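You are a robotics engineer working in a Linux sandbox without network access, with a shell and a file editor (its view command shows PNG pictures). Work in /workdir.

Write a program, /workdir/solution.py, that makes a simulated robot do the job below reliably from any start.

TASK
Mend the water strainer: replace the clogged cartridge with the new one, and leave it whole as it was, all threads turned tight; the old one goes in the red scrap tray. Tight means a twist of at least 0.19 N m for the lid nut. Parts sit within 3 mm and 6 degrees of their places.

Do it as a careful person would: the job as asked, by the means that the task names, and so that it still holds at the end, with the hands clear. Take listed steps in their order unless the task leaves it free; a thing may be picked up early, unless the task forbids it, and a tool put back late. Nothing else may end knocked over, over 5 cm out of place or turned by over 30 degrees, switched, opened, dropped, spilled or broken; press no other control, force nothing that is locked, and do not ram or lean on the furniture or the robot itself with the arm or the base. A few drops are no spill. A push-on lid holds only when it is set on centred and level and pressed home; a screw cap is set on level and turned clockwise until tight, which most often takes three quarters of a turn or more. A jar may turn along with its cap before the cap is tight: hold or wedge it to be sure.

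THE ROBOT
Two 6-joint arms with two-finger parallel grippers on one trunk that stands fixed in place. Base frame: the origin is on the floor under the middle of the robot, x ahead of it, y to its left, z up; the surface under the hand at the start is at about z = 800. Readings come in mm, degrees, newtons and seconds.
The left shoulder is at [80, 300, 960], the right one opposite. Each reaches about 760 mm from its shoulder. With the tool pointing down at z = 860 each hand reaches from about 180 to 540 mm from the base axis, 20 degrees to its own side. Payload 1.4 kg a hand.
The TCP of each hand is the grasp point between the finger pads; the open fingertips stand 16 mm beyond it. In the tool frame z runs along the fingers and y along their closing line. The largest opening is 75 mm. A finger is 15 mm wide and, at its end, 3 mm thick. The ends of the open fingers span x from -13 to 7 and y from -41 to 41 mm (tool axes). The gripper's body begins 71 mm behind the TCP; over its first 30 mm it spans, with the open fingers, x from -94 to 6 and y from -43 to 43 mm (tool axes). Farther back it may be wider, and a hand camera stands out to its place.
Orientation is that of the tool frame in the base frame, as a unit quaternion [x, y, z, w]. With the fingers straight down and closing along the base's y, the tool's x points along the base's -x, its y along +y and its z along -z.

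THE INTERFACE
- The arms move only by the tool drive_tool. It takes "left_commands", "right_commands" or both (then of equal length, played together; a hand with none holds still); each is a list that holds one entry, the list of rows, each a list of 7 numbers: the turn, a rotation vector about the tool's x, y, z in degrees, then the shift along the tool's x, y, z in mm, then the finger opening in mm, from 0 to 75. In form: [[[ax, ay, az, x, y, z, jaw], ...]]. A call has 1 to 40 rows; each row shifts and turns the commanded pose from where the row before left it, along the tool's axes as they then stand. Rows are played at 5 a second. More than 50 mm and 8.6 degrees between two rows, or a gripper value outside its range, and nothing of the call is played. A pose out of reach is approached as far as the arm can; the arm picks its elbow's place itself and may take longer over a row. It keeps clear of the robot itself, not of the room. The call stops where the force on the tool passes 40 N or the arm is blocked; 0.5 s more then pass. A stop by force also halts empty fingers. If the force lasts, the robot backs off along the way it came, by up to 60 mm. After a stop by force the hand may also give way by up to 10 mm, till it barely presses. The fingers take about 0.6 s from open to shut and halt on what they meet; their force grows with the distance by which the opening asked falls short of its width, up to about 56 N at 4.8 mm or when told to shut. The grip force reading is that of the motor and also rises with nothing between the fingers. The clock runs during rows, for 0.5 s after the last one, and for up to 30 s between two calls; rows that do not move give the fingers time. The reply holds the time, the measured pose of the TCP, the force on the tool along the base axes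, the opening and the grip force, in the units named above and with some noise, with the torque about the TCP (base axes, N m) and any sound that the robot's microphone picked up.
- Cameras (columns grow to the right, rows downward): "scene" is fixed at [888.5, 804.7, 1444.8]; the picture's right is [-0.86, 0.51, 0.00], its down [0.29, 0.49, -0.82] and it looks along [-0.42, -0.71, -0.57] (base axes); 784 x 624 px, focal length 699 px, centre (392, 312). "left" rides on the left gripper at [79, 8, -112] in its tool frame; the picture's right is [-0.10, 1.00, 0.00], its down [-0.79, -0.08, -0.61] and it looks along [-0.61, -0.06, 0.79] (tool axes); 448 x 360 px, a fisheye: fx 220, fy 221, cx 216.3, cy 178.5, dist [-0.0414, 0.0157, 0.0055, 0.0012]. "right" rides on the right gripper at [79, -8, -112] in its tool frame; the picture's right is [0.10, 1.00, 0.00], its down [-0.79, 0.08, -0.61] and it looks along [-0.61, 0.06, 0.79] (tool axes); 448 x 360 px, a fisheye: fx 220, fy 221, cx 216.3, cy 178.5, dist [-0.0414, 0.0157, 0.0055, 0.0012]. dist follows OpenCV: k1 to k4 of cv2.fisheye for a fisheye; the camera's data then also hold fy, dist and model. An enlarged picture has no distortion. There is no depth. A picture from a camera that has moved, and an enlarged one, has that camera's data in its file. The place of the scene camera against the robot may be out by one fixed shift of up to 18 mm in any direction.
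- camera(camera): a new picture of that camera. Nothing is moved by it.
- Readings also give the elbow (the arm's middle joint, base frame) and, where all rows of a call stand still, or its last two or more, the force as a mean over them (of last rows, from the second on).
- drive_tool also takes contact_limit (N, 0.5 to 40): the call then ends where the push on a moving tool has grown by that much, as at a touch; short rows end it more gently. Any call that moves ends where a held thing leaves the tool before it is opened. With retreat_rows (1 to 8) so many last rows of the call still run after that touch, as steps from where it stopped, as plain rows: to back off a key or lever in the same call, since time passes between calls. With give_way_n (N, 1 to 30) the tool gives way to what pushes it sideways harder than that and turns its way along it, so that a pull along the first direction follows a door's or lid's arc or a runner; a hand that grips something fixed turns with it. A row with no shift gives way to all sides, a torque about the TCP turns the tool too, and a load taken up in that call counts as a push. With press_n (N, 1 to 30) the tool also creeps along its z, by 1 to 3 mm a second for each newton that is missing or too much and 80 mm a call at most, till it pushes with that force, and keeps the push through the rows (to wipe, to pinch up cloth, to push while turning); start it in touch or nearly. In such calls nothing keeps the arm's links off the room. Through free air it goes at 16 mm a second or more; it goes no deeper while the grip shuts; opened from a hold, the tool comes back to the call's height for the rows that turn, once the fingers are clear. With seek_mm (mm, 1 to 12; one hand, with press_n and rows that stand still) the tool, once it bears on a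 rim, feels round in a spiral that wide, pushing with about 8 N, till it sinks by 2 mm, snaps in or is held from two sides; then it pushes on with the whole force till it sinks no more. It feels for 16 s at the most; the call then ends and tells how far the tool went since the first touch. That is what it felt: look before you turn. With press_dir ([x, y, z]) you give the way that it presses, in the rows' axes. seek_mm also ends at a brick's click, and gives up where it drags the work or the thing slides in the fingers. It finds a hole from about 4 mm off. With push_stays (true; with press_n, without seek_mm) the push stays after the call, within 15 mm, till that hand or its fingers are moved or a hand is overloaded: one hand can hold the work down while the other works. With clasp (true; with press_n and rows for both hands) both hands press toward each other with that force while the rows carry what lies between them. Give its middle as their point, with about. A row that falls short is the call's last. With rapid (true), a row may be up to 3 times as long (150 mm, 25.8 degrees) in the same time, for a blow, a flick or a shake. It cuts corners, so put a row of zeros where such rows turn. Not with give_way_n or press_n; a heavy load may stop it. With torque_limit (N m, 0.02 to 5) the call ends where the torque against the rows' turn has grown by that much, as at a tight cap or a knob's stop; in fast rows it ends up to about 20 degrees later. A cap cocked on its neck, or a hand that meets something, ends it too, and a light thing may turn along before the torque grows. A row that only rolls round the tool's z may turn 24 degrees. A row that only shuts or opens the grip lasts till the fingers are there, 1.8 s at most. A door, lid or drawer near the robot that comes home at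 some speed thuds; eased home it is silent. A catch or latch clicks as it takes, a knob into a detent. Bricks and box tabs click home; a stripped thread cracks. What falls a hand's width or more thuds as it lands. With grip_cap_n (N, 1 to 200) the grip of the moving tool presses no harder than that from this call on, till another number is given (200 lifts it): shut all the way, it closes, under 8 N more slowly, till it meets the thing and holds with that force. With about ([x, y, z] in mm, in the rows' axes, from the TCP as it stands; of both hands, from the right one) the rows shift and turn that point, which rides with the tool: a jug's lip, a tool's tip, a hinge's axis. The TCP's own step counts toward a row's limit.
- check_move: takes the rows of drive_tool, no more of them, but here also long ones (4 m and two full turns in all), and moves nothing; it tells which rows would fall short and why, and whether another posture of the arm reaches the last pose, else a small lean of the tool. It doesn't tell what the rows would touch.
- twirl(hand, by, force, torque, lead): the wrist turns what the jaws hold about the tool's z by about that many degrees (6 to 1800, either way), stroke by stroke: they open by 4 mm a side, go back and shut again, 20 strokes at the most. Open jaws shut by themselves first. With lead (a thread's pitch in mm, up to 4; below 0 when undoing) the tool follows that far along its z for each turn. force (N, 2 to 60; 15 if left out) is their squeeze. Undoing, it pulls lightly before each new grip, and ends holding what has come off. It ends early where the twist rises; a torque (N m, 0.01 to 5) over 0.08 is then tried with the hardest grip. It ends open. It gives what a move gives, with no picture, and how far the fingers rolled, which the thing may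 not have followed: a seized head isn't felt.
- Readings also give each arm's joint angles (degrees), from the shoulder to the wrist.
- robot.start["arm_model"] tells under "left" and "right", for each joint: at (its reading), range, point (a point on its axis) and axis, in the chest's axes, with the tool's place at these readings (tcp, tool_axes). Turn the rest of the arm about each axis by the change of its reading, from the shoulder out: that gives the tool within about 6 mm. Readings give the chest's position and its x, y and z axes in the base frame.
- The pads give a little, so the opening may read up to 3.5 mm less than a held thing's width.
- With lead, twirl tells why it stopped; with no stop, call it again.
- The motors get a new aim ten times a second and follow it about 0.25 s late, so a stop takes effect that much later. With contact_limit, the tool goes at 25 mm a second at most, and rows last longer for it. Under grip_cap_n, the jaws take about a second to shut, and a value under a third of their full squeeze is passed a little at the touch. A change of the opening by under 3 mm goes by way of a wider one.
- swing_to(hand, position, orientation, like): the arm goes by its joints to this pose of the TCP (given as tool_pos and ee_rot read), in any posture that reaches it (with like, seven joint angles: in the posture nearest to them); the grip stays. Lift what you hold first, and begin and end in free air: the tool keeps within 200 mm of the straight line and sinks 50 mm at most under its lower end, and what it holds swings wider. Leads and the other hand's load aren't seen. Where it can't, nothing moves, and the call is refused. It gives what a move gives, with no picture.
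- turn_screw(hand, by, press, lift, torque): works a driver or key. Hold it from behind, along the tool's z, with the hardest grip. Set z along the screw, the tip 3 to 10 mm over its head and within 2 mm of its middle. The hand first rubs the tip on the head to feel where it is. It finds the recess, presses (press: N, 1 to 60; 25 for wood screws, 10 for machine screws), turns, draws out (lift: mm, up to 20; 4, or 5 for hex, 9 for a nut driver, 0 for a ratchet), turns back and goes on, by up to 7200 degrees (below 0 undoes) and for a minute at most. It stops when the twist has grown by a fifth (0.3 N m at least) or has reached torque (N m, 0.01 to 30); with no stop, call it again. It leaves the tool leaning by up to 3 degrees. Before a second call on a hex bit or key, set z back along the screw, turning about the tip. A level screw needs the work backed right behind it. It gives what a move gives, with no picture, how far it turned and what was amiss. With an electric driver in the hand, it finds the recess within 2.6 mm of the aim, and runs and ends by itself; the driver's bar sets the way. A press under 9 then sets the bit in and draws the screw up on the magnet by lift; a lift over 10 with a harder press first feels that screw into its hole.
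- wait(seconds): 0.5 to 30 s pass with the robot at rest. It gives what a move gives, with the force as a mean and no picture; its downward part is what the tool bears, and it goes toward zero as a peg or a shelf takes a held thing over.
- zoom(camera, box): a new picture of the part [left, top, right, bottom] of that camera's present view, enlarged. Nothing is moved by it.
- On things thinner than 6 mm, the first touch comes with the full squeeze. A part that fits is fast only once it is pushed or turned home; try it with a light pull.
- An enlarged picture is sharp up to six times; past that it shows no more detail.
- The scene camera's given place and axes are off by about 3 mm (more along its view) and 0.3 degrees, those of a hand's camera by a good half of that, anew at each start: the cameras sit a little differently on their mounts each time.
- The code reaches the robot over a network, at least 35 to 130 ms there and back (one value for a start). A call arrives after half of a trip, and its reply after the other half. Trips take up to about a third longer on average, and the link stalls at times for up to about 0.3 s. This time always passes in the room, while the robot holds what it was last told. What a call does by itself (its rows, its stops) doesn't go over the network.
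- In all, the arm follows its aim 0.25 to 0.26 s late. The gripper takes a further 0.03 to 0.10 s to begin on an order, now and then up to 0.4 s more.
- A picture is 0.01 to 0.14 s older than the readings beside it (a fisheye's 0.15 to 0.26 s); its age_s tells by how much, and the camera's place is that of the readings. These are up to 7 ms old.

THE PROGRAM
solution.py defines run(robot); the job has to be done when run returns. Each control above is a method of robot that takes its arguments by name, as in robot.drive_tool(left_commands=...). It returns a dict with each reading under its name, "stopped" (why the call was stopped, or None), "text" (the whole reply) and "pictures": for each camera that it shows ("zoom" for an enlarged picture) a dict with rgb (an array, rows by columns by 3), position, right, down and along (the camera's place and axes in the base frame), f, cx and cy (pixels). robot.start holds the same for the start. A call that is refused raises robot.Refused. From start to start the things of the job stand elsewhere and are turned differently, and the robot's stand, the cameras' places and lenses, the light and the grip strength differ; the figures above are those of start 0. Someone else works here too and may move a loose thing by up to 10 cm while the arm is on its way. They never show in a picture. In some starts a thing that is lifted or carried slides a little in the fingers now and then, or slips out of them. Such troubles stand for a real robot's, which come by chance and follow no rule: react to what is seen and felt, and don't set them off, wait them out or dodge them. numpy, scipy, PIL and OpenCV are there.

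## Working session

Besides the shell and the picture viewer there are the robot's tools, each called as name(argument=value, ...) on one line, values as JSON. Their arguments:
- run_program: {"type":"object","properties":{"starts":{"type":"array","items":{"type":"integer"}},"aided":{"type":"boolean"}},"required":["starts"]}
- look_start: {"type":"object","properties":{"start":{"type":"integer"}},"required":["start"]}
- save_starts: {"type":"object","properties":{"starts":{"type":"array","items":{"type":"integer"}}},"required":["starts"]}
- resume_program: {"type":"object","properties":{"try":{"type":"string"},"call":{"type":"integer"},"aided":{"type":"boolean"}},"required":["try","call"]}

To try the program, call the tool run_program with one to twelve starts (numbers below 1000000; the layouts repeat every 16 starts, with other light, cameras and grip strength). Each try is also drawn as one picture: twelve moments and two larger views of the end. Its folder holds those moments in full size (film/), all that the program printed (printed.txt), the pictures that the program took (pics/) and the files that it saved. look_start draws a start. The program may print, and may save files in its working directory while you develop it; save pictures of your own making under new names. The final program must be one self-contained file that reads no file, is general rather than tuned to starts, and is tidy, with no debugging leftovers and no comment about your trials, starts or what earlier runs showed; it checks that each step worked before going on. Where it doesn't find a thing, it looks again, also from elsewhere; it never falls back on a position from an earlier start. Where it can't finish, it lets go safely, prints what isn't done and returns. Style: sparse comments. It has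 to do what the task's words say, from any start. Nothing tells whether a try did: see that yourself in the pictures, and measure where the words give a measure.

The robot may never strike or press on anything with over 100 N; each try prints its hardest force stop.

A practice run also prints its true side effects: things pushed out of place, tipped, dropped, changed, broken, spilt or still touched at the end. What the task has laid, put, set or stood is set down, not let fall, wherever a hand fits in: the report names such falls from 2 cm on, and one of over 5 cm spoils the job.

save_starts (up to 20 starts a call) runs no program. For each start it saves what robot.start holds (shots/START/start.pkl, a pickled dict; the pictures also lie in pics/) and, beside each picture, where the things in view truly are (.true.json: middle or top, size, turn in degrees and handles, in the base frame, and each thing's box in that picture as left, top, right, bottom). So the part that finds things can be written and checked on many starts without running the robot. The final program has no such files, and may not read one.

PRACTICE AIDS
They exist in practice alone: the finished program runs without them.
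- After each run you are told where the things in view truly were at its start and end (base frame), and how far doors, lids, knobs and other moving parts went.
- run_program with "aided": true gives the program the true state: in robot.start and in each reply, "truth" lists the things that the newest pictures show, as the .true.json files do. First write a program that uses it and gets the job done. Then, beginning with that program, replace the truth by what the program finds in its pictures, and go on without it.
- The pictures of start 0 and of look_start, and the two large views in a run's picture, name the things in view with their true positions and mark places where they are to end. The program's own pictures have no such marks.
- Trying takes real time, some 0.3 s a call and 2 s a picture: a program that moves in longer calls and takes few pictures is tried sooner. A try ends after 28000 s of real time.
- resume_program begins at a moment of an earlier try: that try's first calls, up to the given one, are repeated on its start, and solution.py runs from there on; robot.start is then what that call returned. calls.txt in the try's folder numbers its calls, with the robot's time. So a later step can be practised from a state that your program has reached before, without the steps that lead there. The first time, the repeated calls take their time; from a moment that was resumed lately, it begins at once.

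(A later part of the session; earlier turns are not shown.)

run_program(starts=[3,4,9,10,12,14], aided=true)

```text
start 3: the program ran to its end; ended at 829 s after 415 calls; force stops 0; side effects: strainer board was pushed out of place; picture: runs/023_start3/film.png
truly, at the start (base frame, mm): strainer body middle [450.0, -50.0, 830.0], turned -91.0 degrees; new cartridge middle [526.0, -233.0, 825.0], turned -114.0 degrees; strainer lid middle [450.0, -50.0, 854.0], turned -91.0 degrees; lid nut middle [451.0, 6.0, 858.0], turned -91.0 degrees; lid nut middle [448.0, -106.0, 858.0], turned -91.0 degrees; red scrap tray top [435.0, 131.0, 804.0], turned -89.0 degrees; strainer leaflet middle [401.0, 443.0, 933.0], turned -89.0 degrees; spares board middle [395.0, -315.0, 810.0], turned -90.0 degrees; scrap tray middle [435.0, 131.0, 815.0], turned -89.0 degrees; yellow sample pin middle [598.0, 207.0, 831.0], turned -90.0 degrees; white sample pin middle [590.0, 183.0, 831.0], turned -90.0 degrees; green sample pin middle [620.0, 279.0, 831.0], turned -90.0 degrees; silver sample puck middle [620.0, 300.0, 812.0], turned -90.0 degrees; green sample pin middle [622.0, 207.0, 831.0], turned -90.0 degrees; red sample pin middle [610.0, 169.0, 831.0], turned -90.0 degrees; red sample puck middle [610.0, 190.0, 812.0], turned -90.0 degrees
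truly, at the end (base frame, mm): strainer body middle [367.0, -293.0, 838.0], turned 22.0 degrees; new cartridge middle [325.0, 69.0, 825.0], turned 179.0 degrees; strainer lid middle [374.0, -310.0, 853.0], turned 22.0 degrees; lid nut middle [324.0, -334.0, 855.0], turned -10.0 degrees; lid nut middle [422.0, -510.0, 808.0], turned -102.0 degrees; red scrap tray top [435.0, 131.0, 804.0], turned -89.0 degrees; strainer leaflet middle [401.0, 443.0, 933.0], turned -89.0 degrees; spares board middle [426.0, -387.0, 810.0], turned -68.0 degrees; scrap tray middle [435.0, 131.0, 815.0], turned -89.0 degrees; left shutter lamp middle [602.0, -473.0, 885.0], turned -90.0 degrees; x-ray lamp middle [563.0, -550.0, 885.0], turned -90.0 degrees; white sample pin middle [590.0, 183.0, 831.0], turned -90.0 degrees; yellow sample pin middle [598.0, 207.0, 831.0], turned -90.0 degrees; tool head middle [605.0, -254.0, 825.0], turned 147.0 degrees; green sample pin middle [620.0, 279.0, 831.0], turned -90.0 degrees; table top drawer middle [436.0, 425.0, 646.0], slid to 0.0 (shut 0.0, open 340.0)
truly, parts that move: table top drawer slides from 0 (shut) to 340 (open) mm: 0 at the start, 0 to 0 on the way, 0 at the end; right shutter button slides from 0 (shut) to 3 (open) mm: -0 at the start, -0 to -0 on the way, -0 at the end; left shutter button slides from 0 (shut) to 3 (open) mm: -0 at the start, -0 to -0 on the way, -0 at the end; scan button slides from 0 (shut) to 3 (open) mm: -0 at the start, -0 to -0 on the way, -0 at the end; voltage dial turns from 0 (shut) to 270 (open) degrees: 270 at the start, 270 to 270 on the way, 270 at the end; left mirror knob turns from -150 (shut) to 150 (open) degrees: 0 at the start, 0 to 0 on the way, 0 at the end; right mirror knob turns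 from -150 (shut) to 150 (open) degrees: 40 at the start, 40 to 40 on the way, 40 at the end
Stopped: the strainer is not to be seen. Not done: restore nut, drop nut on lid, restore nut, drop new, restore new.

start 4: the program ran to its end; ended at 230 s after 133 calls; force stops 0; side effects: none; picture: runs/023_start4/film.png
truly, at the start (base frame, mm): strainer body middle [462.0, -107.0, 830.0], turned -99.0 degrees; new cartridge middle [312.0, -47.0, 825.0], turned -160.0 degrees; strainer lid middle [462.0, -107.0, 854.0], turned -99.0 degrees; lid nut middle [470.0, -52.0, 858.0], turned -99.0 degrees; lid nut middle [453.0, -162.0, 858.0], turned -99.0 degrees; red scrap tray top [371.0, 102.0, 804.0], turned -97.0 degrees; strainer leaflet middle [361.0, 402.0, 933.0], turned -96.0 degrees; spares board middle [392.0, -352.0, 810.0], turned -89.0 degrees; scrap tray middle [371.0, 102.0, 815.0], turned -97.0 degrees; tool head middle [555.0, -304.0, 825.0], turned 147.0 degrees; green sample pin middle [570.0, 229.0, 831.0], turned -90.0 degrees; silver sample puck middle [570.0, 250.0, 812.0], turned -90.0 degrees; yellow sample pin middle [548.0, 157.0, 831.0], turned -90.0 degrees; white sample pin middle [540.0, 133.0, 831.0], turned -90.0 degrees; yellow sample pin middle [590.0, 243.0, 831.0], turned -90.0 degrees; green sample pin middle [572.0, 157.0, 831.0], turned -90.0 degrees
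truly, at the end (base frame, mm): strainer body middle [462.0, -107.0, 830.0], turned -99.0 degrees; new cartridge middle [265.0, -114.0, 816.0], turned -127.0 degrees; strainer lid middle [462.0, -107.0, 854.0], turned -99.0 degrees; lid nut middle [470.0, -52.0, 858.0], turned -99.0 degrees; lid nut middle [453.0, -162.0, 858.0], turned -99.0 degrees; red scrap tray top [371.0, 102.0, 804.0], turned -97.0 degrees; strainer leaflet middle [361.0, 402.0, 933.0], turned -96.0 degrees; spares board middle [392.0, -352.0, 810.0], turned -89.0 degrees; scrap tray middle [371.0, 102.0, 815.0], turned -97.0 degrees; tool head middle [555.0, -304.0, 825.0], turned 147.0 degrees; left shutter lamp middle [552.0, -523.0, 885.0], turned -90.0 degrees; x-ray lamp middle [513.0, -600.0, 885.0], turned -90.0 degrees; green sample pin middle [570.0, 229.0, 831.0], turned -90.0 degrees; yellow sample pin middle [548.0, 157.0, 831.0], turned -90.0 degrees; silver sample puck middle [570.0, 250.0, 812.0], turned -90.0 degrees; white sample pin middle [540.0, 133.0, 831.0], turned -90.0 degrees
truly, parts that move: table top drawer slides from 0 (shut) to 340 (open) mm: 0 at the start, 0 to 0 on the way, 0 at the end; right shutter button slides from 0 (shut) to 3 (open) mm: -0 at the start, -0 to -0 on the way, -0 at the end; left shutter button slides from 0 (shut) to 3 (open) mm: -0 at the start, -0 to -0 on the way, -0 at the end; scan button slides from 0 (shut) to 3 (open) mm: -0 at the start, -0 to -0 on the way, -0 at the end
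Stopped: a move was stopped. Not done: restore new, take off the first nut, tumble nut, restore nut, drop nut on lid, restore nut, drop new, restore new.

start 9: the program ran to its end; ended at 1806 s after 1113 calls; force stops 0; side effects: none; picture: runs/023_start9/film.png
truly, at the start (base frame, mm): strainer body middle [361.0, 25.0, 830.0], turned -29.0 degrees; new cartridge middle [479.0, -139.0, 825.0], turned 15.0 degrees; strainer lid middle [361.0, 25.0, 854.0], turned -29.0 degrees; lid nut middle [312.0, 52.0, 858.0], turned -29.0 degrees; lid nut middle [410.0, -2.0, 858.0], turned -29.0 degrees; red scrap tray top [411.0, 198.0, 804.0], turned -88.0 degrees; spares board middle [328.0, -168.0, 810.0], turned -90.0 degrees; scrap tray middle [411.0, 198.0, 815.0], turned -88.0 degrees; white sample pin middle [540.0, 233.0, 831.0], turned -90.0 degrees; yellow sample pin middle [548.0, 257.0, 831.0], turned -90.0 degrees; red sample pin middle [560.0, 219.0, 831.0], turned -90.0 degrees; strainer leaflet middle [358.0, 495.0, 933.0], turned -88.0 degrees; red sample puck middle [560.0, 240.0, 812.0], turned -90.0 degrees; green sample pin middle [572.0, 257.0, 831.0], turned -90.0 degrees; blue sample pin middle [580.0, 233.0, 831.0], turned -90.0 degrees; tool head middle [555.0, -204.0, 825.0], turned 147.0 degrees
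truly, at the end (base frame, mm): strainer body middle [361.0, 25.0, 830.0], turned -29.0 degrees; strainer lid middle [361.0, 25.0, 854.0], turned -29.0 degrees; lid nut middle [312.0, 53.0, 858.0], turned -29.0 degrees; lid nut middle [452.0, -296.0, 808.0], turned 179.0 degrees; red scrap tray top [411.0, 198.0, 804.0], turned -88.0 degrees; spares board middle [328.0, -168.0, 810.0], turned -90.0 degrees; strainer leaflet middle [358.0, 495.0, 933.0], turned -88.0 degrees; scrap tray middle [411.0, 198.0, 815.0], turned -88.0 degrees; x-ray lamp middle [513.0, -500.0, 885.0], turned -90.0 degrees; left shutter lamp middle [552.0, -423.0, 885.0], turned -90.0 degrees; right shutter lamp middle [499.0, -576.0, 885.0], turned -90.0 degrees; white sample pin middle [540.0, 233.0, 831.0], turned -90.0 degrees; yellow sample pin middle [548.0, 257.0, 831.0], turned -90.0 degrees; red sample pin middle [560.0, 219.0, 831.0], turned -90.0 degrees; green sample pin middle [570.0, 329.0, 831.0], turned -90.0 degrees; red sample puck middle [560.0, 240.0, 812.0], turned -90.0 degrees
truly, parts that move: scan button slides from 0 (shut) to 3 (open) mm: -0 at the start, -0 to -0 on the way, -0 at the end; right shutter button slides from 0 (shut) to 3 (open) mm: -0 at the start, -0 to -0 on the way, -0 at the end; voltage dial turns from 0 (shut) to 270 (open) degrees: 270 at the start, 270 to 270 on the way, 270 at the end; left shutter button slides from 0 (shut) to 3 (open) mm: -0 at the start, -0 to -0 on the way, -0 at the end; cold stream switch turns from 0 (shut) to 90 (open) degrees: 90 at the start, 90 to 90 on the way, 90 at the end; left mirror knob turns from -150 (shut) to 150 (open) degrees: 0 at the start, 0 to 0 on the way, 0 at the end; right mirror knob turns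 from -150 (shut) to 150 (open) degrees: 40 at the start, 40 to 40 on the way, 40 at the end
Stopped: the fingers missed the new cartridge. Not done: restore new.

start 10: the program ran to its end; ended at 648 s after 366 calls; force stops 0; side effects: none; picture: runs/023_start10/film.png
truly, at the start (base frame, mm): strainer body middle [460.0, 116.0, 830.0], turned -103.0 degrees; new cartridge middle [478.0, -31.0, 825.0], turned -51.0 degrees; strainer lid middle [460.0, 116.0, 854.0], turned -103.0 degrees; lid nut middle [472.0, 171.0, 858.0], turned -103.0 degrees; lid nut middle [447.0, 62.0, 858.0], turned -103.0 degrees; red scrap tray top [389.0, 300.0, 804.0], turned -93.0 degrees; x-ray lamp middle [514.0, -400.0, 885.0], turned -90.0 degrees; left shutter lamp middle [552.0, -323.0, 885.0], turned -90.0 degrees; spares board middle [409.0, -156.0, 810.0], turned -89.0 degrees; right shutter lamp middle [499.0, -476.0, 885.0], turned -90.0 degrees; scrap tray middle [389.0, 300.0, 815.0], turned -93.0 degrees; left mirror knob middle [640.0, -337.0, 1039.0], turned to 0.0 degrees (shut -150.0, open 150.0); tool head middle [555.0, -104.0, 825.0], turned 147.0 degrees; white sample pin middle [540.0, 334.0, 831.0], turned -90.0 degrees; yellow sample pin middle [548.0, 357.0, 831.0], turned -90.0 degrees; red sample pin middle [560.0, 319.0, 831.0], turned -90.0 degrees
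truly, at the end (base frame, mm): strainer body middle [459.0, 116.0, 830.0], turned -103.0 degrees; new cartridge middle [348.0, 14.0, 825.0], turned 12.0 degrees; strainer lid middle [459.0, 116.0, 854.0], turned -103.0 degrees; lid nut middle [472.0, 171.0, 858.0], turned -103.0 degrees; lid nut middle [353.0, -161.0, 820.0], turned 4.0 degrees; red scrap tray top [389.0, 300.0, 804.0], turned -93.0 degrees; scrap tray middle [389.0, 300.0, 815.0], turned -93.0 degrees; x-ray lamp middle [514.0, -400.0, 885.0], turned -90.0 degrees; right shutter lamp middle [499.0, -476.0, 885.0], turned -90.0 degrees; spares board middle [409.0, -156.0, 810.0], turned -89.0 degrees; left shutter lamp middle [552.0, -323.0, 885.0], turned -90.0 degrees; white sample pin middle [540.0, 334.0, 831.0], turned -90.0 degrees; strainer leaflet middle [363.0, 619.0, 933.0], turned -87.0 degrees; yellow sample pin middle [548.0, 357.0, 831.0], turned -90.0 degrees; red sample pin middle [560.0, 319.0, 831.0], turned -90.0 degrees; left mirror knob middle [640.0, -337.0, 1039.0], turned to 0.0 degrees (shut -150.0, open 150.0)
truly, parts that move: left mirror knob turns from -150 (shut) to 150 (open) degrees: 0 at the start, 0 to 0 on the way, 0 at the end; scan button slides from 0 (shut) to 3 (open) mm: -0 at the start, -0 to -0 on the way, -0 at the end; right shutter button slides from 0 (shut) to 3 (open) mm: -0 at the start, -0 to -0 on the way, -0 at the end; left shutter button slides from 0 (shut) to 3 (open) mm: -0 at the start, -0 to -0 on the way, -0 at the end; voltage dial turns from 0 (shut) to 270 (open) degrees: 270 at the start, 270 to 270 on the way, 270 at the end; cold stream switch turns from 0 (shut) to 90 (open) degrees: 90 at the start, 90 to 90 on the way, 90 at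 the end
Stopped: there is no room on the bench for a nut. Not done: restore nut, drop nut on lid, restore nut, drop new, restore new.
While clearing away: there is no room on the bench for a nut
While clearing away: there is no room on the bench for a nut

start 12: the program ran to its end; ended at 217 s after 145 calls; force stops 0; side effects: none; picture: runs/023_start12/film.png
truly, at the start (base frame, mm): strainer body middle [470.0, 17.0, 830.0], turned -124.0 degrees; new cartridge middle [477.0, -264.0, 825.0], turned -174.0 degrees; strainer lid middle [470.0, 17.0, 854.0], turned -124.0 degrees; lid nut middle [501.0, 63.0, 858.0], turned -124.0 degrees; lid nut middle [438.0, -29.0, 858.0], turned -124.0 degrees; red scrap tray top [399.0, 200.0, 804.0], turned -95.0 degrees; spares board middle [334.0, -199.0, 810.0], turned -92.0 degrees; scrap tray middle [399.0, 200.0, 815.0], turned -95.0 degrees; left shutter lamp middle [552.0, -423.0, 885.0], turned -90.0 degrees; x-ray lamp middle [514.0, -500.0, 885.0], turned -90.0 degrees; tool head middle [555.0, -204.0, 825.0], turned 147.0 degrees; right shutter lamp middle [499.0, -576.0, 885.0], turned -90.0 degrees; left mirror knob middle [640.0, -437.0, 1039.0], turned to 0.0 degrees (shut -150.0, open 150.0); white sample pin middle [540.0, 234.0, 831.0], turned -90.0 degrees; red sample pin middle [560.0, 219.0, 831.0], turned -90.0 degrees; yellow sample pin middle [548.0, 257.0, 831.0], turned -90.0 degrees
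truly, at the end (base frame, mm): strainer body middle [470.0, 17.0, 830.0], turned -124.0 degrees; new cartridge middle [265.0, -6.0, 816.0], turned -167.0 degrees; strainer lid middle [470.0, 17.0, 854.0], turned -124.0 degrees; lid nut middle [501.0, 63.0, 858.0], turned -124.0 degrees; lid nut middle [438.0, -29.0, 858.0], turned -124.0 degrees; red scrap tray top [399.0, 200.0, 804.0], turned -95.0 degrees; spares board middle [334.0, -199.0, 810.0], turned -92.0 degrees; strainer leaflet middle [351.0, 498.0, 933.0], turned -94.0 degrees; scrap tray middle [399.0, 200.0, 815.0], turned -95.0 degrees; x-ray lamp middle [514.0, -500.0, 885.0], turned -90.0 degrees; left shutter lamp middle [552.0, -423.0, 885.0], turned -90.0 degrees; right shutter lamp middle [499.0, -576.0, 885.0], turned -90.0 degrees; white sample pin middle [540.0, 234.0, 831.0], turned -90.0 degrees; yellow sample pin middle [548.0, 257.0, 831.0], turned -90.0 degrees; tool head middle [555.0, -204.0, 825.0], turned 147.0 degrees; red sample pin middle [560.0, 219.0, 831.0], turned -90.0 degrees
truly, parts that move: left mirror knob turns from -150 (shut) to 150 (open) degrees: 0 at the start, 0 to 0 on the way, 0 at the end; right shutter button slides from 0 (shut) to 3 (open) mm: -0 at the start, -0 to -0 on the way, -0 at the end; left shutter button slides from 0 (shut) to 3 (open) mm: -0 at the start, -0 to -0 on the way, -0 at the end; scan button slides from 0 (shut) to 3 (open) mm: -0 at the start, -0 to -0 on the way, -0 at the end
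Stopped: a move was stopped. Not done: restore new, take off the first nut, tumble nut, restore nut, drop nut on lid, restore nut, drop new, restore new.
While clearing away: a move was stopped
While clearing away: a move was stopped

start 14: the program ran to its end; ended at 870 s after 498 calls; force stops 0; side effects: xray lamp tipped; xray lamp was pushed out of place; picture: runs/023_start14/film.png
truly, at the start (base frame, mm): strainer body middle [375.0, 6.0, 830.0], turned -107.0 degrees; new cartridge middle [464.0, 20.0, 825.0], turned 3.0 degrees; strainer lid middle [375.0, 6.0, 854.0], turned -107.0 degrees; lid nut middle [392.0, 60.0, 858.0], turned -107.0 degrees; lid nut middle [359.0, -47.0, 858.0], turned -107.0 degrees; red scrap tray top [341.0, 218.0, 804.0], turned -91.0 degrees; spares board middle [383.0, -274.0, 810.0], turned -103.0 degrees; left shutter lamp middle [552.0, -423.0, 885.0], turned -90.0 degrees; tool head middle [555.0, -204.0, 825.0], turned 147.0 degrees; x-ray lamp middle [514.0, -500.0, 885.0], turned -90.0 degrees; scrap tray middle [341.0, 218.0, 815.0], turned -91.0 degrees; right shutter lamp middle [499.0, -576.0, 885.0], turned -90.0 degrees; left mirror knob middle [640.0, -437.0, 1039.0], turned to 0.0 degrees (shut -150.0, open 150.0); scan button middle [688.0, -100.0, 863.0], slid to -0.0 (shut 0.0, open 3.0); white sample pin middle [540.0, 234.0, 831.0], turned -90.0 degrees; red sample pin middle [560.0, 219.0, 831.0], turned -90.0 degrees
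truly, at the end (base frame, mm): strainer body middle [375.0, 6.0, 830.0], turned -107.0 degrees; new cartridge middle [269.0, -116.0, 816.0], turned 134.0 degrees; strainer lid middle [375.0, 6.0, 854.0], turned -107.0 degrees; lid nut middle [392.0, 60.0, 858.0], turned -107.0 degrees; lid nut middle [429.0, -104.0, 808.0], turned 140.0 degrees; red scrap tray top [341.0, 218.0, 804.0], turned -91.0 degrees; spares board middle [383.0, -274.0, 810.0], turned -103.0 degrees; scrap tray middle [341.0, 218.0, 815.0], turned -91.0 degrees; strainer leaflet middle [371.0, 513.0, 933.0], turned -91.0 degrees; left shutter lamp middle [541.0, -429.0, 885.0], turned -76.0 degrees; right shutter lamp middle [499.0, -576.0, 885.0], turned -91.0 degrees; white sample pin middle [540.0, 234.0, 831.0], turned -90.0 degrees; yellow sample pin middle [548.0, 257.0, 831.0], turned -90.0 degrees; x-ray lamp middle [555.0, -464.0, 823.0], turned -44.0 degrees; tool head middle [555.0, -204.0, 825.0], turned 147.0 degrees; red sample pin middle [560.0, 219.0, 831.0], turned -90.0 degrees
truly, parts that move: left mirror knob turns from -150 (shut) to 150 (open) degrees: 0 at the start, 0 to 0 on the way, 0 at the end; scan button slides from 0 (shut) to 3 (open) mm: -0 at the start, -0 to -0 on the way, -0 at the end; right shutter button slides from 0 (shut) to 3 (open) mm: -0 at the start, -0 to -0 on the way, -0 at the end; left shutter button slides from 0 (shut) to 3 (open) mm: -0 at the start, -0 to -0 on the way, -0 at the end; voltage dial turns from 0 (shut) to 270 (open) degrees: 270 at the start, 270 to 270 on the way, 270 at the end; right mirror knob turns from -150 (shut) to 150 (open) degrees: 40 at the start, 40 to 40 on the way, 40 at the end; cold stream switch turns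 from 0 (shut) to 90 (open) degrees: 90 at the start, 90 to 90 on the way, 90 at the end; x-ray off button slides from 0 (shut) to 3 (open) mm: -0 at the start, -0 to -0 on the way, -0 at the end
Stopped: a move was stopped. Not done: restore new.
```

```bash
cd /workdir; for s in 4 12; do echo "######## $s"; grep -E "^\[" runs/023_start$s/out.txt | grep -vE "sight|nudge|servo|seek|choose" | cut -c1-230 | sed -n '4,60p'; done
```

```text
######## 4
[12|16]    examine the tray 0 0.87 [-0.6  1.3 -0.  -0.6  0.5 -7.8] [369.8 107.4 800. ] -8
[13|16]    examine the new cartridge 0 0.94 [-0.9  0.5  2.2  0.7  0.   0. ] [304.1 -44.5 804.2] 0
[14|22]    SLOW 9 5.1 [  8.6 -24.4 121.1  61.8  92.2   6.6]
[19|26] survey [369.8 107.4 800. ] [304.1 -44.5 804.2] [ 453.5 -108.2  -99. ] rap tray [371, 102, 815] y-97 t0 | artridge [312, -47, 825] y-160 t0 | ner body [462, -107, 830] y-99 t0
[19|26] spot the lid [ 332.5 -157.5] -119 57
[19|26] ===== tumble new
[20|26]    examine the new cartridge 0 0.94 [-1.9 -3.1  2.4 -0.  -0.1  0. ] [302.2 -47.6 804.4] 0
[20|26] pick the new cartridge 360 38 0
[21|30]    SLOW 8 4.2 [ 45.7  -4.2 135.1   9.8  88.7  -1.1]
[22|30]    examine the new cartridge 360 0.95 [5.1 1.3 0.4 0.5 0.3 0. ] [307.3 -46.3 802.4] 0
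[24|32]    examine the new cartridge 360 0.95 [ 0.2  0.4 -0.3  0.4  0.4  0. ] [307.5 -45.9 801.7] 0
[26|36]    examine the new cartridge 360 0.80 [ 0.5  1.2 -1.3  0.2  0.5 -0. ] [308.1 -44.8 800.7] 0
[26|36]    settle [ 3.1  3.  -0.8]
[28|38]    examine the new cartridge 360 0.78 [-0.1 -0.3 -1.3  0.2  0.6  0. ] [308.  -45.  800.7] 0
[28|38]    settle [ 0.7  0.4 -2.4]
[29|40] grasp the new cartridge 30.8 [ 1.3 -0.4 -0.4]
[30|42] spot the new cartridge 286 [ 262.5 -115. ] -70 True
[33|50] spot the new cartridge 286 [ 262.5 -115. ] -70 True
[34|50]    held the new cartridge 0.83 [-0.7 -0.2 -0.3  0.2 -0.2 -0.3] tilt 0.4 30.8 1
[35|56]    SLOW 13 5.4 [ 20.   37.2 105.4  62.   63.4  40.4]
[38|61] set [ 247.7 -113.5  804.5] [ 262.5 -115.   800. ] [-4.2 -1.1  4.5]
[43|67]    examine the new cartridge 270 0.92 [2.3 2.5 5.9 0.3 0.6 1.6] [ 250.  -111.1  807.9] -116
[43|67] TUMBLED 270 artridge [256, -112, 816] y64 t90
[43|67] ===== restore new
[43|67] pick the new cartridge 0 10 -0
[45|72]    examine the new cartridge 90 0.31 0.88 0.26 [  1.2   0.3   2.4  -5.6 -10.  179. ] [ 251.2 -110.8  804.4] 63 artridge [256, -112, 816] y64 t90 | ner body [462, -107, 830] y-99 t0 | artridge [256, -112, 816] y64 t90 | ine
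[45|72] pick the new cartridge 90 10 -71
[46|78]    SLOW 15 5.4 [ 39.3  -8.  131.2  44.1  95.4  65.4]
[47|78]    examine the new cartridge 90 0.32 0.93 0.23 [-2.8  1.1  2.5  0.5  1.1  0.6] [ 248.4 -109.7  804.5] 64 artridge [256, -112, 816] y64 t90 | ner body [462, -107, 830] y-99 t0 | artridge [256, -112, 816] y64 t90 | iner lid 
[48|81]    SLOW 6 3.6 [ 41.5   4.4 126.6  43.8  96.9  66.3]
[49|81]    examine the new cartridge 90 0.38 0.93 0.32 [0.3 0.5 1.7 0.5 1.  0. ] [ 248.7 -109.2  803.7] 64 artridge [256, -112, 816] y64 t90 | ner body [462, -107, 830] y-99 t0 | artridge [256, -112, 816] y64 t90 | iner lid [462, 
[50|85]    SLOW 8 4.0 [ 41.7   8.9 131.1  34.8  96.7  66.7]
[51|85]    examine the new cartridge 90 0.92 [1.5 1.  1.2 0.4 0.9 0.1] [ 250.1 -108.2  803.2] 64
[51|85]    settle [1.2 0.6 0.7]
[52|87] grasp the new cartridge 30.8 [-0.8 -1.6 -0.1]
[53|90] spot the new cartridge 90 [ 262.5 -115. ] -80 True
[54|95]    SLOW 13 5.4 [ 41.6   2.2 119.7  45.6  88.3  -1.3]
[56|100] spot the new cartridge 90 [ 262.5 -115. ] -80 True
[57|100]    held the new cartridge 0.95 [-0.3  1.9 -0.5 -0.7 -0.4  0. ] tilt 0.8 30.5 1
[58|106]    SLOW 13 6.2 [ 44.4   9.2 130.9  39.6  79.4 -98.5]
[58|106] set [ 260.4 -117.4  802.3] [ 262.5 -115.   800. ] [-0.7  0.1  5. ]
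[63|112]    examine the new cartridge 90 0.41 0.92 0.30 [2.9 3.9 2.7 0.2 0.2 0.1] [ 263.3 -113.6  804.7] -127 artridge [265, -114, 816] y-127 t90 | ner body [462, -107, 830] y-99 t0 | artridge [265, -114, 816] y-127 t90 | iner lid
[63|112] pick the new cartridge 90 38 -80
[64|118]    SLOW 18 6.0 [ 41.9   3.2 120.6  44.8  88.9  -1.5]
[66|122]    examine the new cartridge 90 0.29 0.94 0.30 [-5.7  2.2 -0.   0.3  0.4 -0.3] [ 257.6 -111.3  802. ] -128 artridge [265, -114, 816] y-127 t90 | ner body [462, -107, 830] y-99 t0 | artridge [265, -114, 816] y-127 t90 | in
[67|125]    SLOW 6 3.5 [ 58.6   8.  126.8  47.9 125.9  97.3]
[68|125]    examine the new cartridge 90 0.30 0.91 0.38 [0.9 1.3 0.5 0.3 0.4 0.2] [ 258.5 -110.   802.5] -128 artridge [265, -114, 816] y-127 t90 | ner body [462, -107, 830] y-99 t0 | artridge [265, -114, 816] y-127 t90 | iner lid
[69|128] STOP None t: 128.5
[69|128] TROUBLE Trouble('a move was stopped') play:668 < drive:682 < move:694 < pick:1340 < fetch:1355 < f:1830
[74|133] pick the new cartridge 90 38 -81
[75|138]    SLOW 4 5.0 [ 58.6   4.8 121.4  56.8 126.1  97. ]
[76|138]    examine the new cartridge 90 0.28 0.92 0.31 [ 0.2 -3.9  0.3  0.3  0.4 -0.2] [ 258.7 -113.9  802.3] -128 artridge [265, -114, 816] y-127 t90 | ner body [462, -107, 830] y-99 t0 | artridge [265, -114, 816] y-127 t90 | in
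[77|141]    SLOW 6 3.5 [ 58.1   7.6 127.   48.1 126.1  97.1]
[78|141]    examine the new cartridge 90 0.31 0.90 0.38 [0.3 0.8 0.4 0.3 0.4 0.1] [ 259.  -113.1  802.4] -128 artridge [265, -114, 816] y-127 t90 | ner body [462, -107, 830] y-99 t0 | artridge [265, -114, 816] y-127 t90 | iner lid
[79|144] STOP None t: 144.5
[79|144] TROUBLE Trouble('a move was stopped') play:668 < drive:682 < move:694 < pick:1340 < fetch:1355 < f:1830
[84|149] pick the new cartridge 90 38 -81
######## 12
[9|20]    SLOW 15 7.4 [40.9 51.8 35.8 76.8 89.8  1. ]
[11|23]    SLOW 4 3.2 [39.2 52.3 34.8 74.2 90.2 -2.6]
[12|23]    gate [-6.9 -6.6 -8.3 -1.3  1.  -0. ] 156.0913453375703
[17|28]    examine the tray 0 0.87 [-0.2  6.2 -1.3 -0.7  0.5 -5.4] [386.7 210.9 798.7] -5
[18|28]    examine the new cartridge 0 0.93 [-2.8 -0.3  1.5 -0.6  0.   0. ] [ 454.7 -260.3  803.5] -0
[19|33]    SLOW 9 5.1 [  9.2 -25.1 121.6  56.8  93.7   4.2]
[24|37] survey [386.7 210.9 798.7] [ 454.7 -260.3  803.5] [ 452.4   21.  -124.4] rap tray [399, 200, 815] y-95 t0 | artridge [477, -264, 825] y-174 t0 | ner body [470, 17, 830] y-124 t0
[24|37] spot the lid [355.  55.] -124 57
[24|37] ===== tumble new
[25|37]    examine the new cartridge 0 0.00 [ 0.  0.  0. -0.  0.  0.] [ 454.7 -260.3  802. ] -0
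[27|37]    examine the new cartridge 0 0.28 [ -6.7 -20.9  -3.9   0.   -0.1  -0. ] [555.8 286.6 798.1] -0
[28|37]    examine the new cartridge 0 0.19 [-2.  -1.6 -0.2 -0.1  0.1 -0. ] [ 353.  -104.1  801.8] -0
[29|37]    examine the new cartridge 0 0.25 [ 4.5  1.6  0.4 -0.1 -0.  -0. ] [489.5 194.1 802.4] 0
[30|37]    examine the new cartridge 0 0.21 [-4.1  3.8 -0.1  0.1  0.  -0. ] [ 498.4 -166.2  801.9] 0
[31|44]    SLOW 8 6.5 [ 46.   -8.1 108.6  56.5 102.1  30.7]
[34|44]    examine the new cartridge 0 0.91 [-4.8  0.8  2.2 -0.7  0.1  0. ] [ 455.2 -261.7  804.2] -0
[34|44] FOUND the new cartridge 0 [ 455.2 -261.7  804.2] -0 artridge [477, -264, 825] y-174 t0 | lid nut [501, 63, 858] y-124 t0 | lid nut [438, -29, 858] y-124 t0
[34|44] pick the new cartridge 360 10 0
[35|49]    SLOW 12 5.0 [ 5.6 28.  86.8 48.1 90.4 -3.5]
[36|49]    examine the new cartridge 360 0.93 [ 0.3 -2.1  0.8  0.  -0.6  0. ] [ 455.5 -263.8  802.8] -0
[38|51]    examine the new cartridge 360 0.93 [ 0.1 -0.4  0.6 -0.  -0.6  0. ] [ 455.5 -264.3  802.6] -0
[40|54]    examine the new cartridge 360 0.93 [ 1.2  0.5 -0.7 -0.  -0.4  0. ] [ 456.8 -263.8  801.3] -0
[40|54]    settle [ 2.2 -0.9 -3.2]
[43|58]    examine the new cartridge 360 0.93 [-0.9  0.7 -0.2  0.1 -0.4  0. ] [ 455.9 -263.1  801.8] -0
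[43|58]    settle [-1.8 -0.3 -0.5]
[44|60] grasp the new cartridge 30.6 [-0.6  0.1  0.5]
[45|62] spot the new cartridge 360 [262.5  85. ] 0 True
[47|66] spot the new cartridge 360 [262.5  85. ] 0 True
[48|66]    held the new cartridge 0.87 [ 0.4  0.  -0.2  0.5 -0.3  0. ] tilt 0.6 30.6 1
[49|71] set [262.4  83.6 800. ] [262.5  85.  800. ] [0.3 0.4 3. ]
[54|76]    examine the new cartridge 360 0.94 [-1.   0.  -0.9  0.6 -0.   0. ] [261.4  83.6 801.1] 62
[54|76] TUMBLED 360 artridge [280, 78, 825] y-117 t0
[54|76] pick the new cartridge 360 38 -0
[56|79]    examine the new cartridge 360 0.94 [ 1.7  2.6  0.   0.2 -0.2  0. ] [263.1  86.2 802. ] 62
[58|81]    examine the new cartridge 360 0.94 [-0.7  0.  -0.6  0.2 -0.1  0. ] [262.4  86.2 801.4] 62
[60|84]    examine the new cartridge 360 0.69 [ 0.3  0.7 -1.4 -0.3  0.   0. ] [262.7  86.9 800.6] 62
[60|84]    settle [ 1.4  1.6 -0.6]
[62|86]    examine the new cartridge 360 0.66 [-0.7  0.6 -0.9 -0.3  0.2  0. ] [261.9  87.5 801.1] 62
[62|86]    settle [-1.3 -0.8 -2. ]
[63|88] grasp the new cartridge 30.5 [ 0.2 -0.6  0.4]
[64|90] spot the new cartridge 286 [262.5 -40. ] 70 True
[67|98] spot the new cartridge 286 [262.5 -40. ] 70 True
[68|98]    held the new cartridge 0.78 [ 0.8 -0.  -0.2  0.1  0.3  0. ] tilt 0.6 30.5 1
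[69|102] STOP None t: 101.9
[69|102] TROUBLE Trouble('a move was stopped') play:668 < drive:682 < move:694 < set_down:1396 < park:1462 < f:1814 < g:1805
[73|105] ===== restore new
[73|105] spot the new cartridge 286 [262.5 -40. ] 70 True
[74|110]    SLOW 2 5.5 [ 71.4  40.4  81.   76.8 117.2 -48.2]
[76|112] spot the new cartridge 286 [262.5 -40. ] 70 True
[77|112]    held the new cartridge 0.81 [0.1 0.1 0.3 0.1 0.1 0. ] tilt 0.7 30.5 1
[78|115] STOP None t: 115.1
[78|115] TROUBLE Trouble('a move was stopped') play:668 < drive:682 < move:694 < set_down:1396 < park:1462 < fetch:1358 < f:1830
[82|118] spot the new cartridge 286 [262.5 -40. ] 70 True
[83|123]    SLOW 2 5.4 [ 71.7  39.7  82.   76.8 117.2 -48.3]
[85|124] spot the new cartridge 286 [262.5 -40. ] 70 True
[86|124]    MOVING [ 0.2  0.  -0.7] [  -0.9   -0.6    0.2   79.1   -7.8 -112.2]
[86|124]    held the new cartridge 0.80 [-0.1  0.6  0.3  0.   0.1  0.1] tilt 0.6 30.5 1
```

```bash
cd /workdir && ls && ls src src_v22 && wc -l src/*.py src_v22/*.py && cat mk.sh && cat tools.py | head -60
```

```text
__pycache__
cal.pkl
calib.py
ed.py
ex2.py
ex3.py
ex4.py
exlib.py
hy.pkl
kin.py
lib.py
mk.sh
mock.py
pics
runs
sheet.py
shots
solution.py
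src
src_v14
src_v16
src_v17
src_v22
src_x3
start0
t1.py
t10.py
t11.py
t12.py
t13.py
t14.py
t15.py
t16.py
t17.py
t18.py
t19.py
t2.py
t20.py
t21.py
t22.py
t23.py
t24.py
t25.py
t26.py
t27.py
t28.py
t29.py
t3.py
t30.py
t31.py
t32.py
t33.py
t4.py
t5.py
t6.py
t7.py
t8.py
t9.py
tools.py
v
vis.py
src:
a_geom.py
b_vision.py
c_arm.py
d_job.py
dev.py
e_all.py
e_survey.py
e_x4.py
e_x6.py
x1.py
x2.py
x3.py
x5.py

src_v22:
a_geom.py
b_vision.py
c_arm.py
d_job.py
dev.py
e_all.py
e_survey.py
e_x4.py
x1.py
x2.py
x3.py
x5.py
   122 src/a_geom.py
   423 src/b_vision.py
   273 src/c_arm.py
   918 src/d_job.py
    54 src/dev.py
     1 src/e_all.py
    14 src/e_survey.py
    23 src/e_x4.py
    52 src/e_x6.py
    37 src/x1.py
    48 src/x2.py
    81 src/x3.py
    18 src/x5.py
   122 src_v22/a_geom.py
   387 src_v22/b_vision.py
   269 src_v22/c_arm.py
   808 src_v22/d_job.py
    54 src_v22/dev.py
     1 src_v22/e_all.py
    14 src_v22/e_survey.py
    23 src_v22/e_x4.py
    37 src_v22/x1.py
    48 src_v22/x2.py
    81 src_v22/x3.py
    18 src_v22/x5.py
  3926 total
#!/bin/bash
cd /workdir/src; cat a_geom.py b_vision.py c_arm.py dev.py "$@" > ../solution.py; python3 -m py_compile ../solution.py
import json,pickle,numpy as np,cv2
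def truth(i):
    d={}
    for c in ['scene','left','right']:
        for o in json.load(open(f'/workdir/shots/{i}/pics/000_{c}.true.json'))['things']:
            d[json.dumps({a:b for a,b in o.items() if a!='box'})]=o
    return list(d.values())
def start(i): return pickle.load(open(f'/workdir/shots/{i}/start.pkl','rb'))
def save(p,rgb): cv2.imwrite(p,np.ascontiguousarray(rgb[...,::-1]))
def tile(ims,n):
    h=max(i.shape[0] for i in ims);w=max(i.shape[1] for i in ims)
    r=(len(ims)+n-1)//n
    o=np.zeros((r*h,n*w,3),np.uint8)
    for k,i in enumerate(ims):
        if i.ndim==2:i=np.dstack([i]*3)
        o[k//n*h:k//n*h+i.shape[0],k%n*w:k%n*w+i.shape[1]]=i
    return o
import glob
def load(run,pat):
    import lib
    out=[]
    for f in sorted(sum([glob.glob(rundir(run)+'/dbg/'+p+'.pkl') for p in pat.split(',')],[])):
        d,Ts,tr=pickle.load(open(f,'rb'))
        v=lib.View(dict(rgb=d['rgb'],position=d['eye'],right=d['axes'][0],down=d['axes'][1],along=d['axes'][2],f=d['f'][0],fy=d['f'][1],cx=d['centre'][0],cy=d['centre'][1],dist=d['dist']))
        v.mask=d['mask']; v.name=f.split('/')[-1][4:-4]; v.Ts=Ts; v.truth=tr; v.extra=d; out.append(v)
    return out
def rect(v,T,r,px=400,grid=1):
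    import lib
    g=(np.mgrid[0:px,0:px].transpose(1,2,0)[...,::-1]+.5)/px*2*r-r
    u=(v.project(lib.carry(T,np.dstack([g,np.zeros((px,px))])))-.5).astype(np.float32)
    im=cv2.remap(v.rgb,u[...,0],u[...,1],cv2.INTER_CUBIC)
    for k in np.arange(-int(r/grid),int(r/grid)+1)*grid:
        c=int((k+r)/2/r*px); L=8 if round(k/grid)%5==0 else 3
        cv2.line(im,(c,px//2-L),(c,px//2+L),(0,255,255),1); cv2.line(im,(px//2-L,c),(px//2+L,c),(0,255,255),1)
    return im
def draw(v,*fits,tag=''):
    im=v.rgb.copy()
    for f in fits:
        for u,h in zip(f.u,f.hits):
            if np.abs(u).max()<3000: cv2.circle(im,(int(u[0]*16-8),int(u[1]*16-8)),9,(0,255,0) if h>.4 else (255,0,0),-1,cv2.LINE_AA,4)
    cv2.putText(im,tag+' '+' '.join('%.2f'%f.score for f in fits),(5,18),0,.6,(255,255,0),2)
    return im
def notes(run):
    import pickle,glob
    f=open(rundir(run)+'/notes.pkl','rb'); out=[]
    while 1:
        try: out.append(pickle.load(f))
        except EOFError: return out

def rundir(run):
    if run.startswith('/'): return run
    return sorted(glob.glob('/workdir/runs/'+run.rstrip('/')+'*'),key=len)[0]
```

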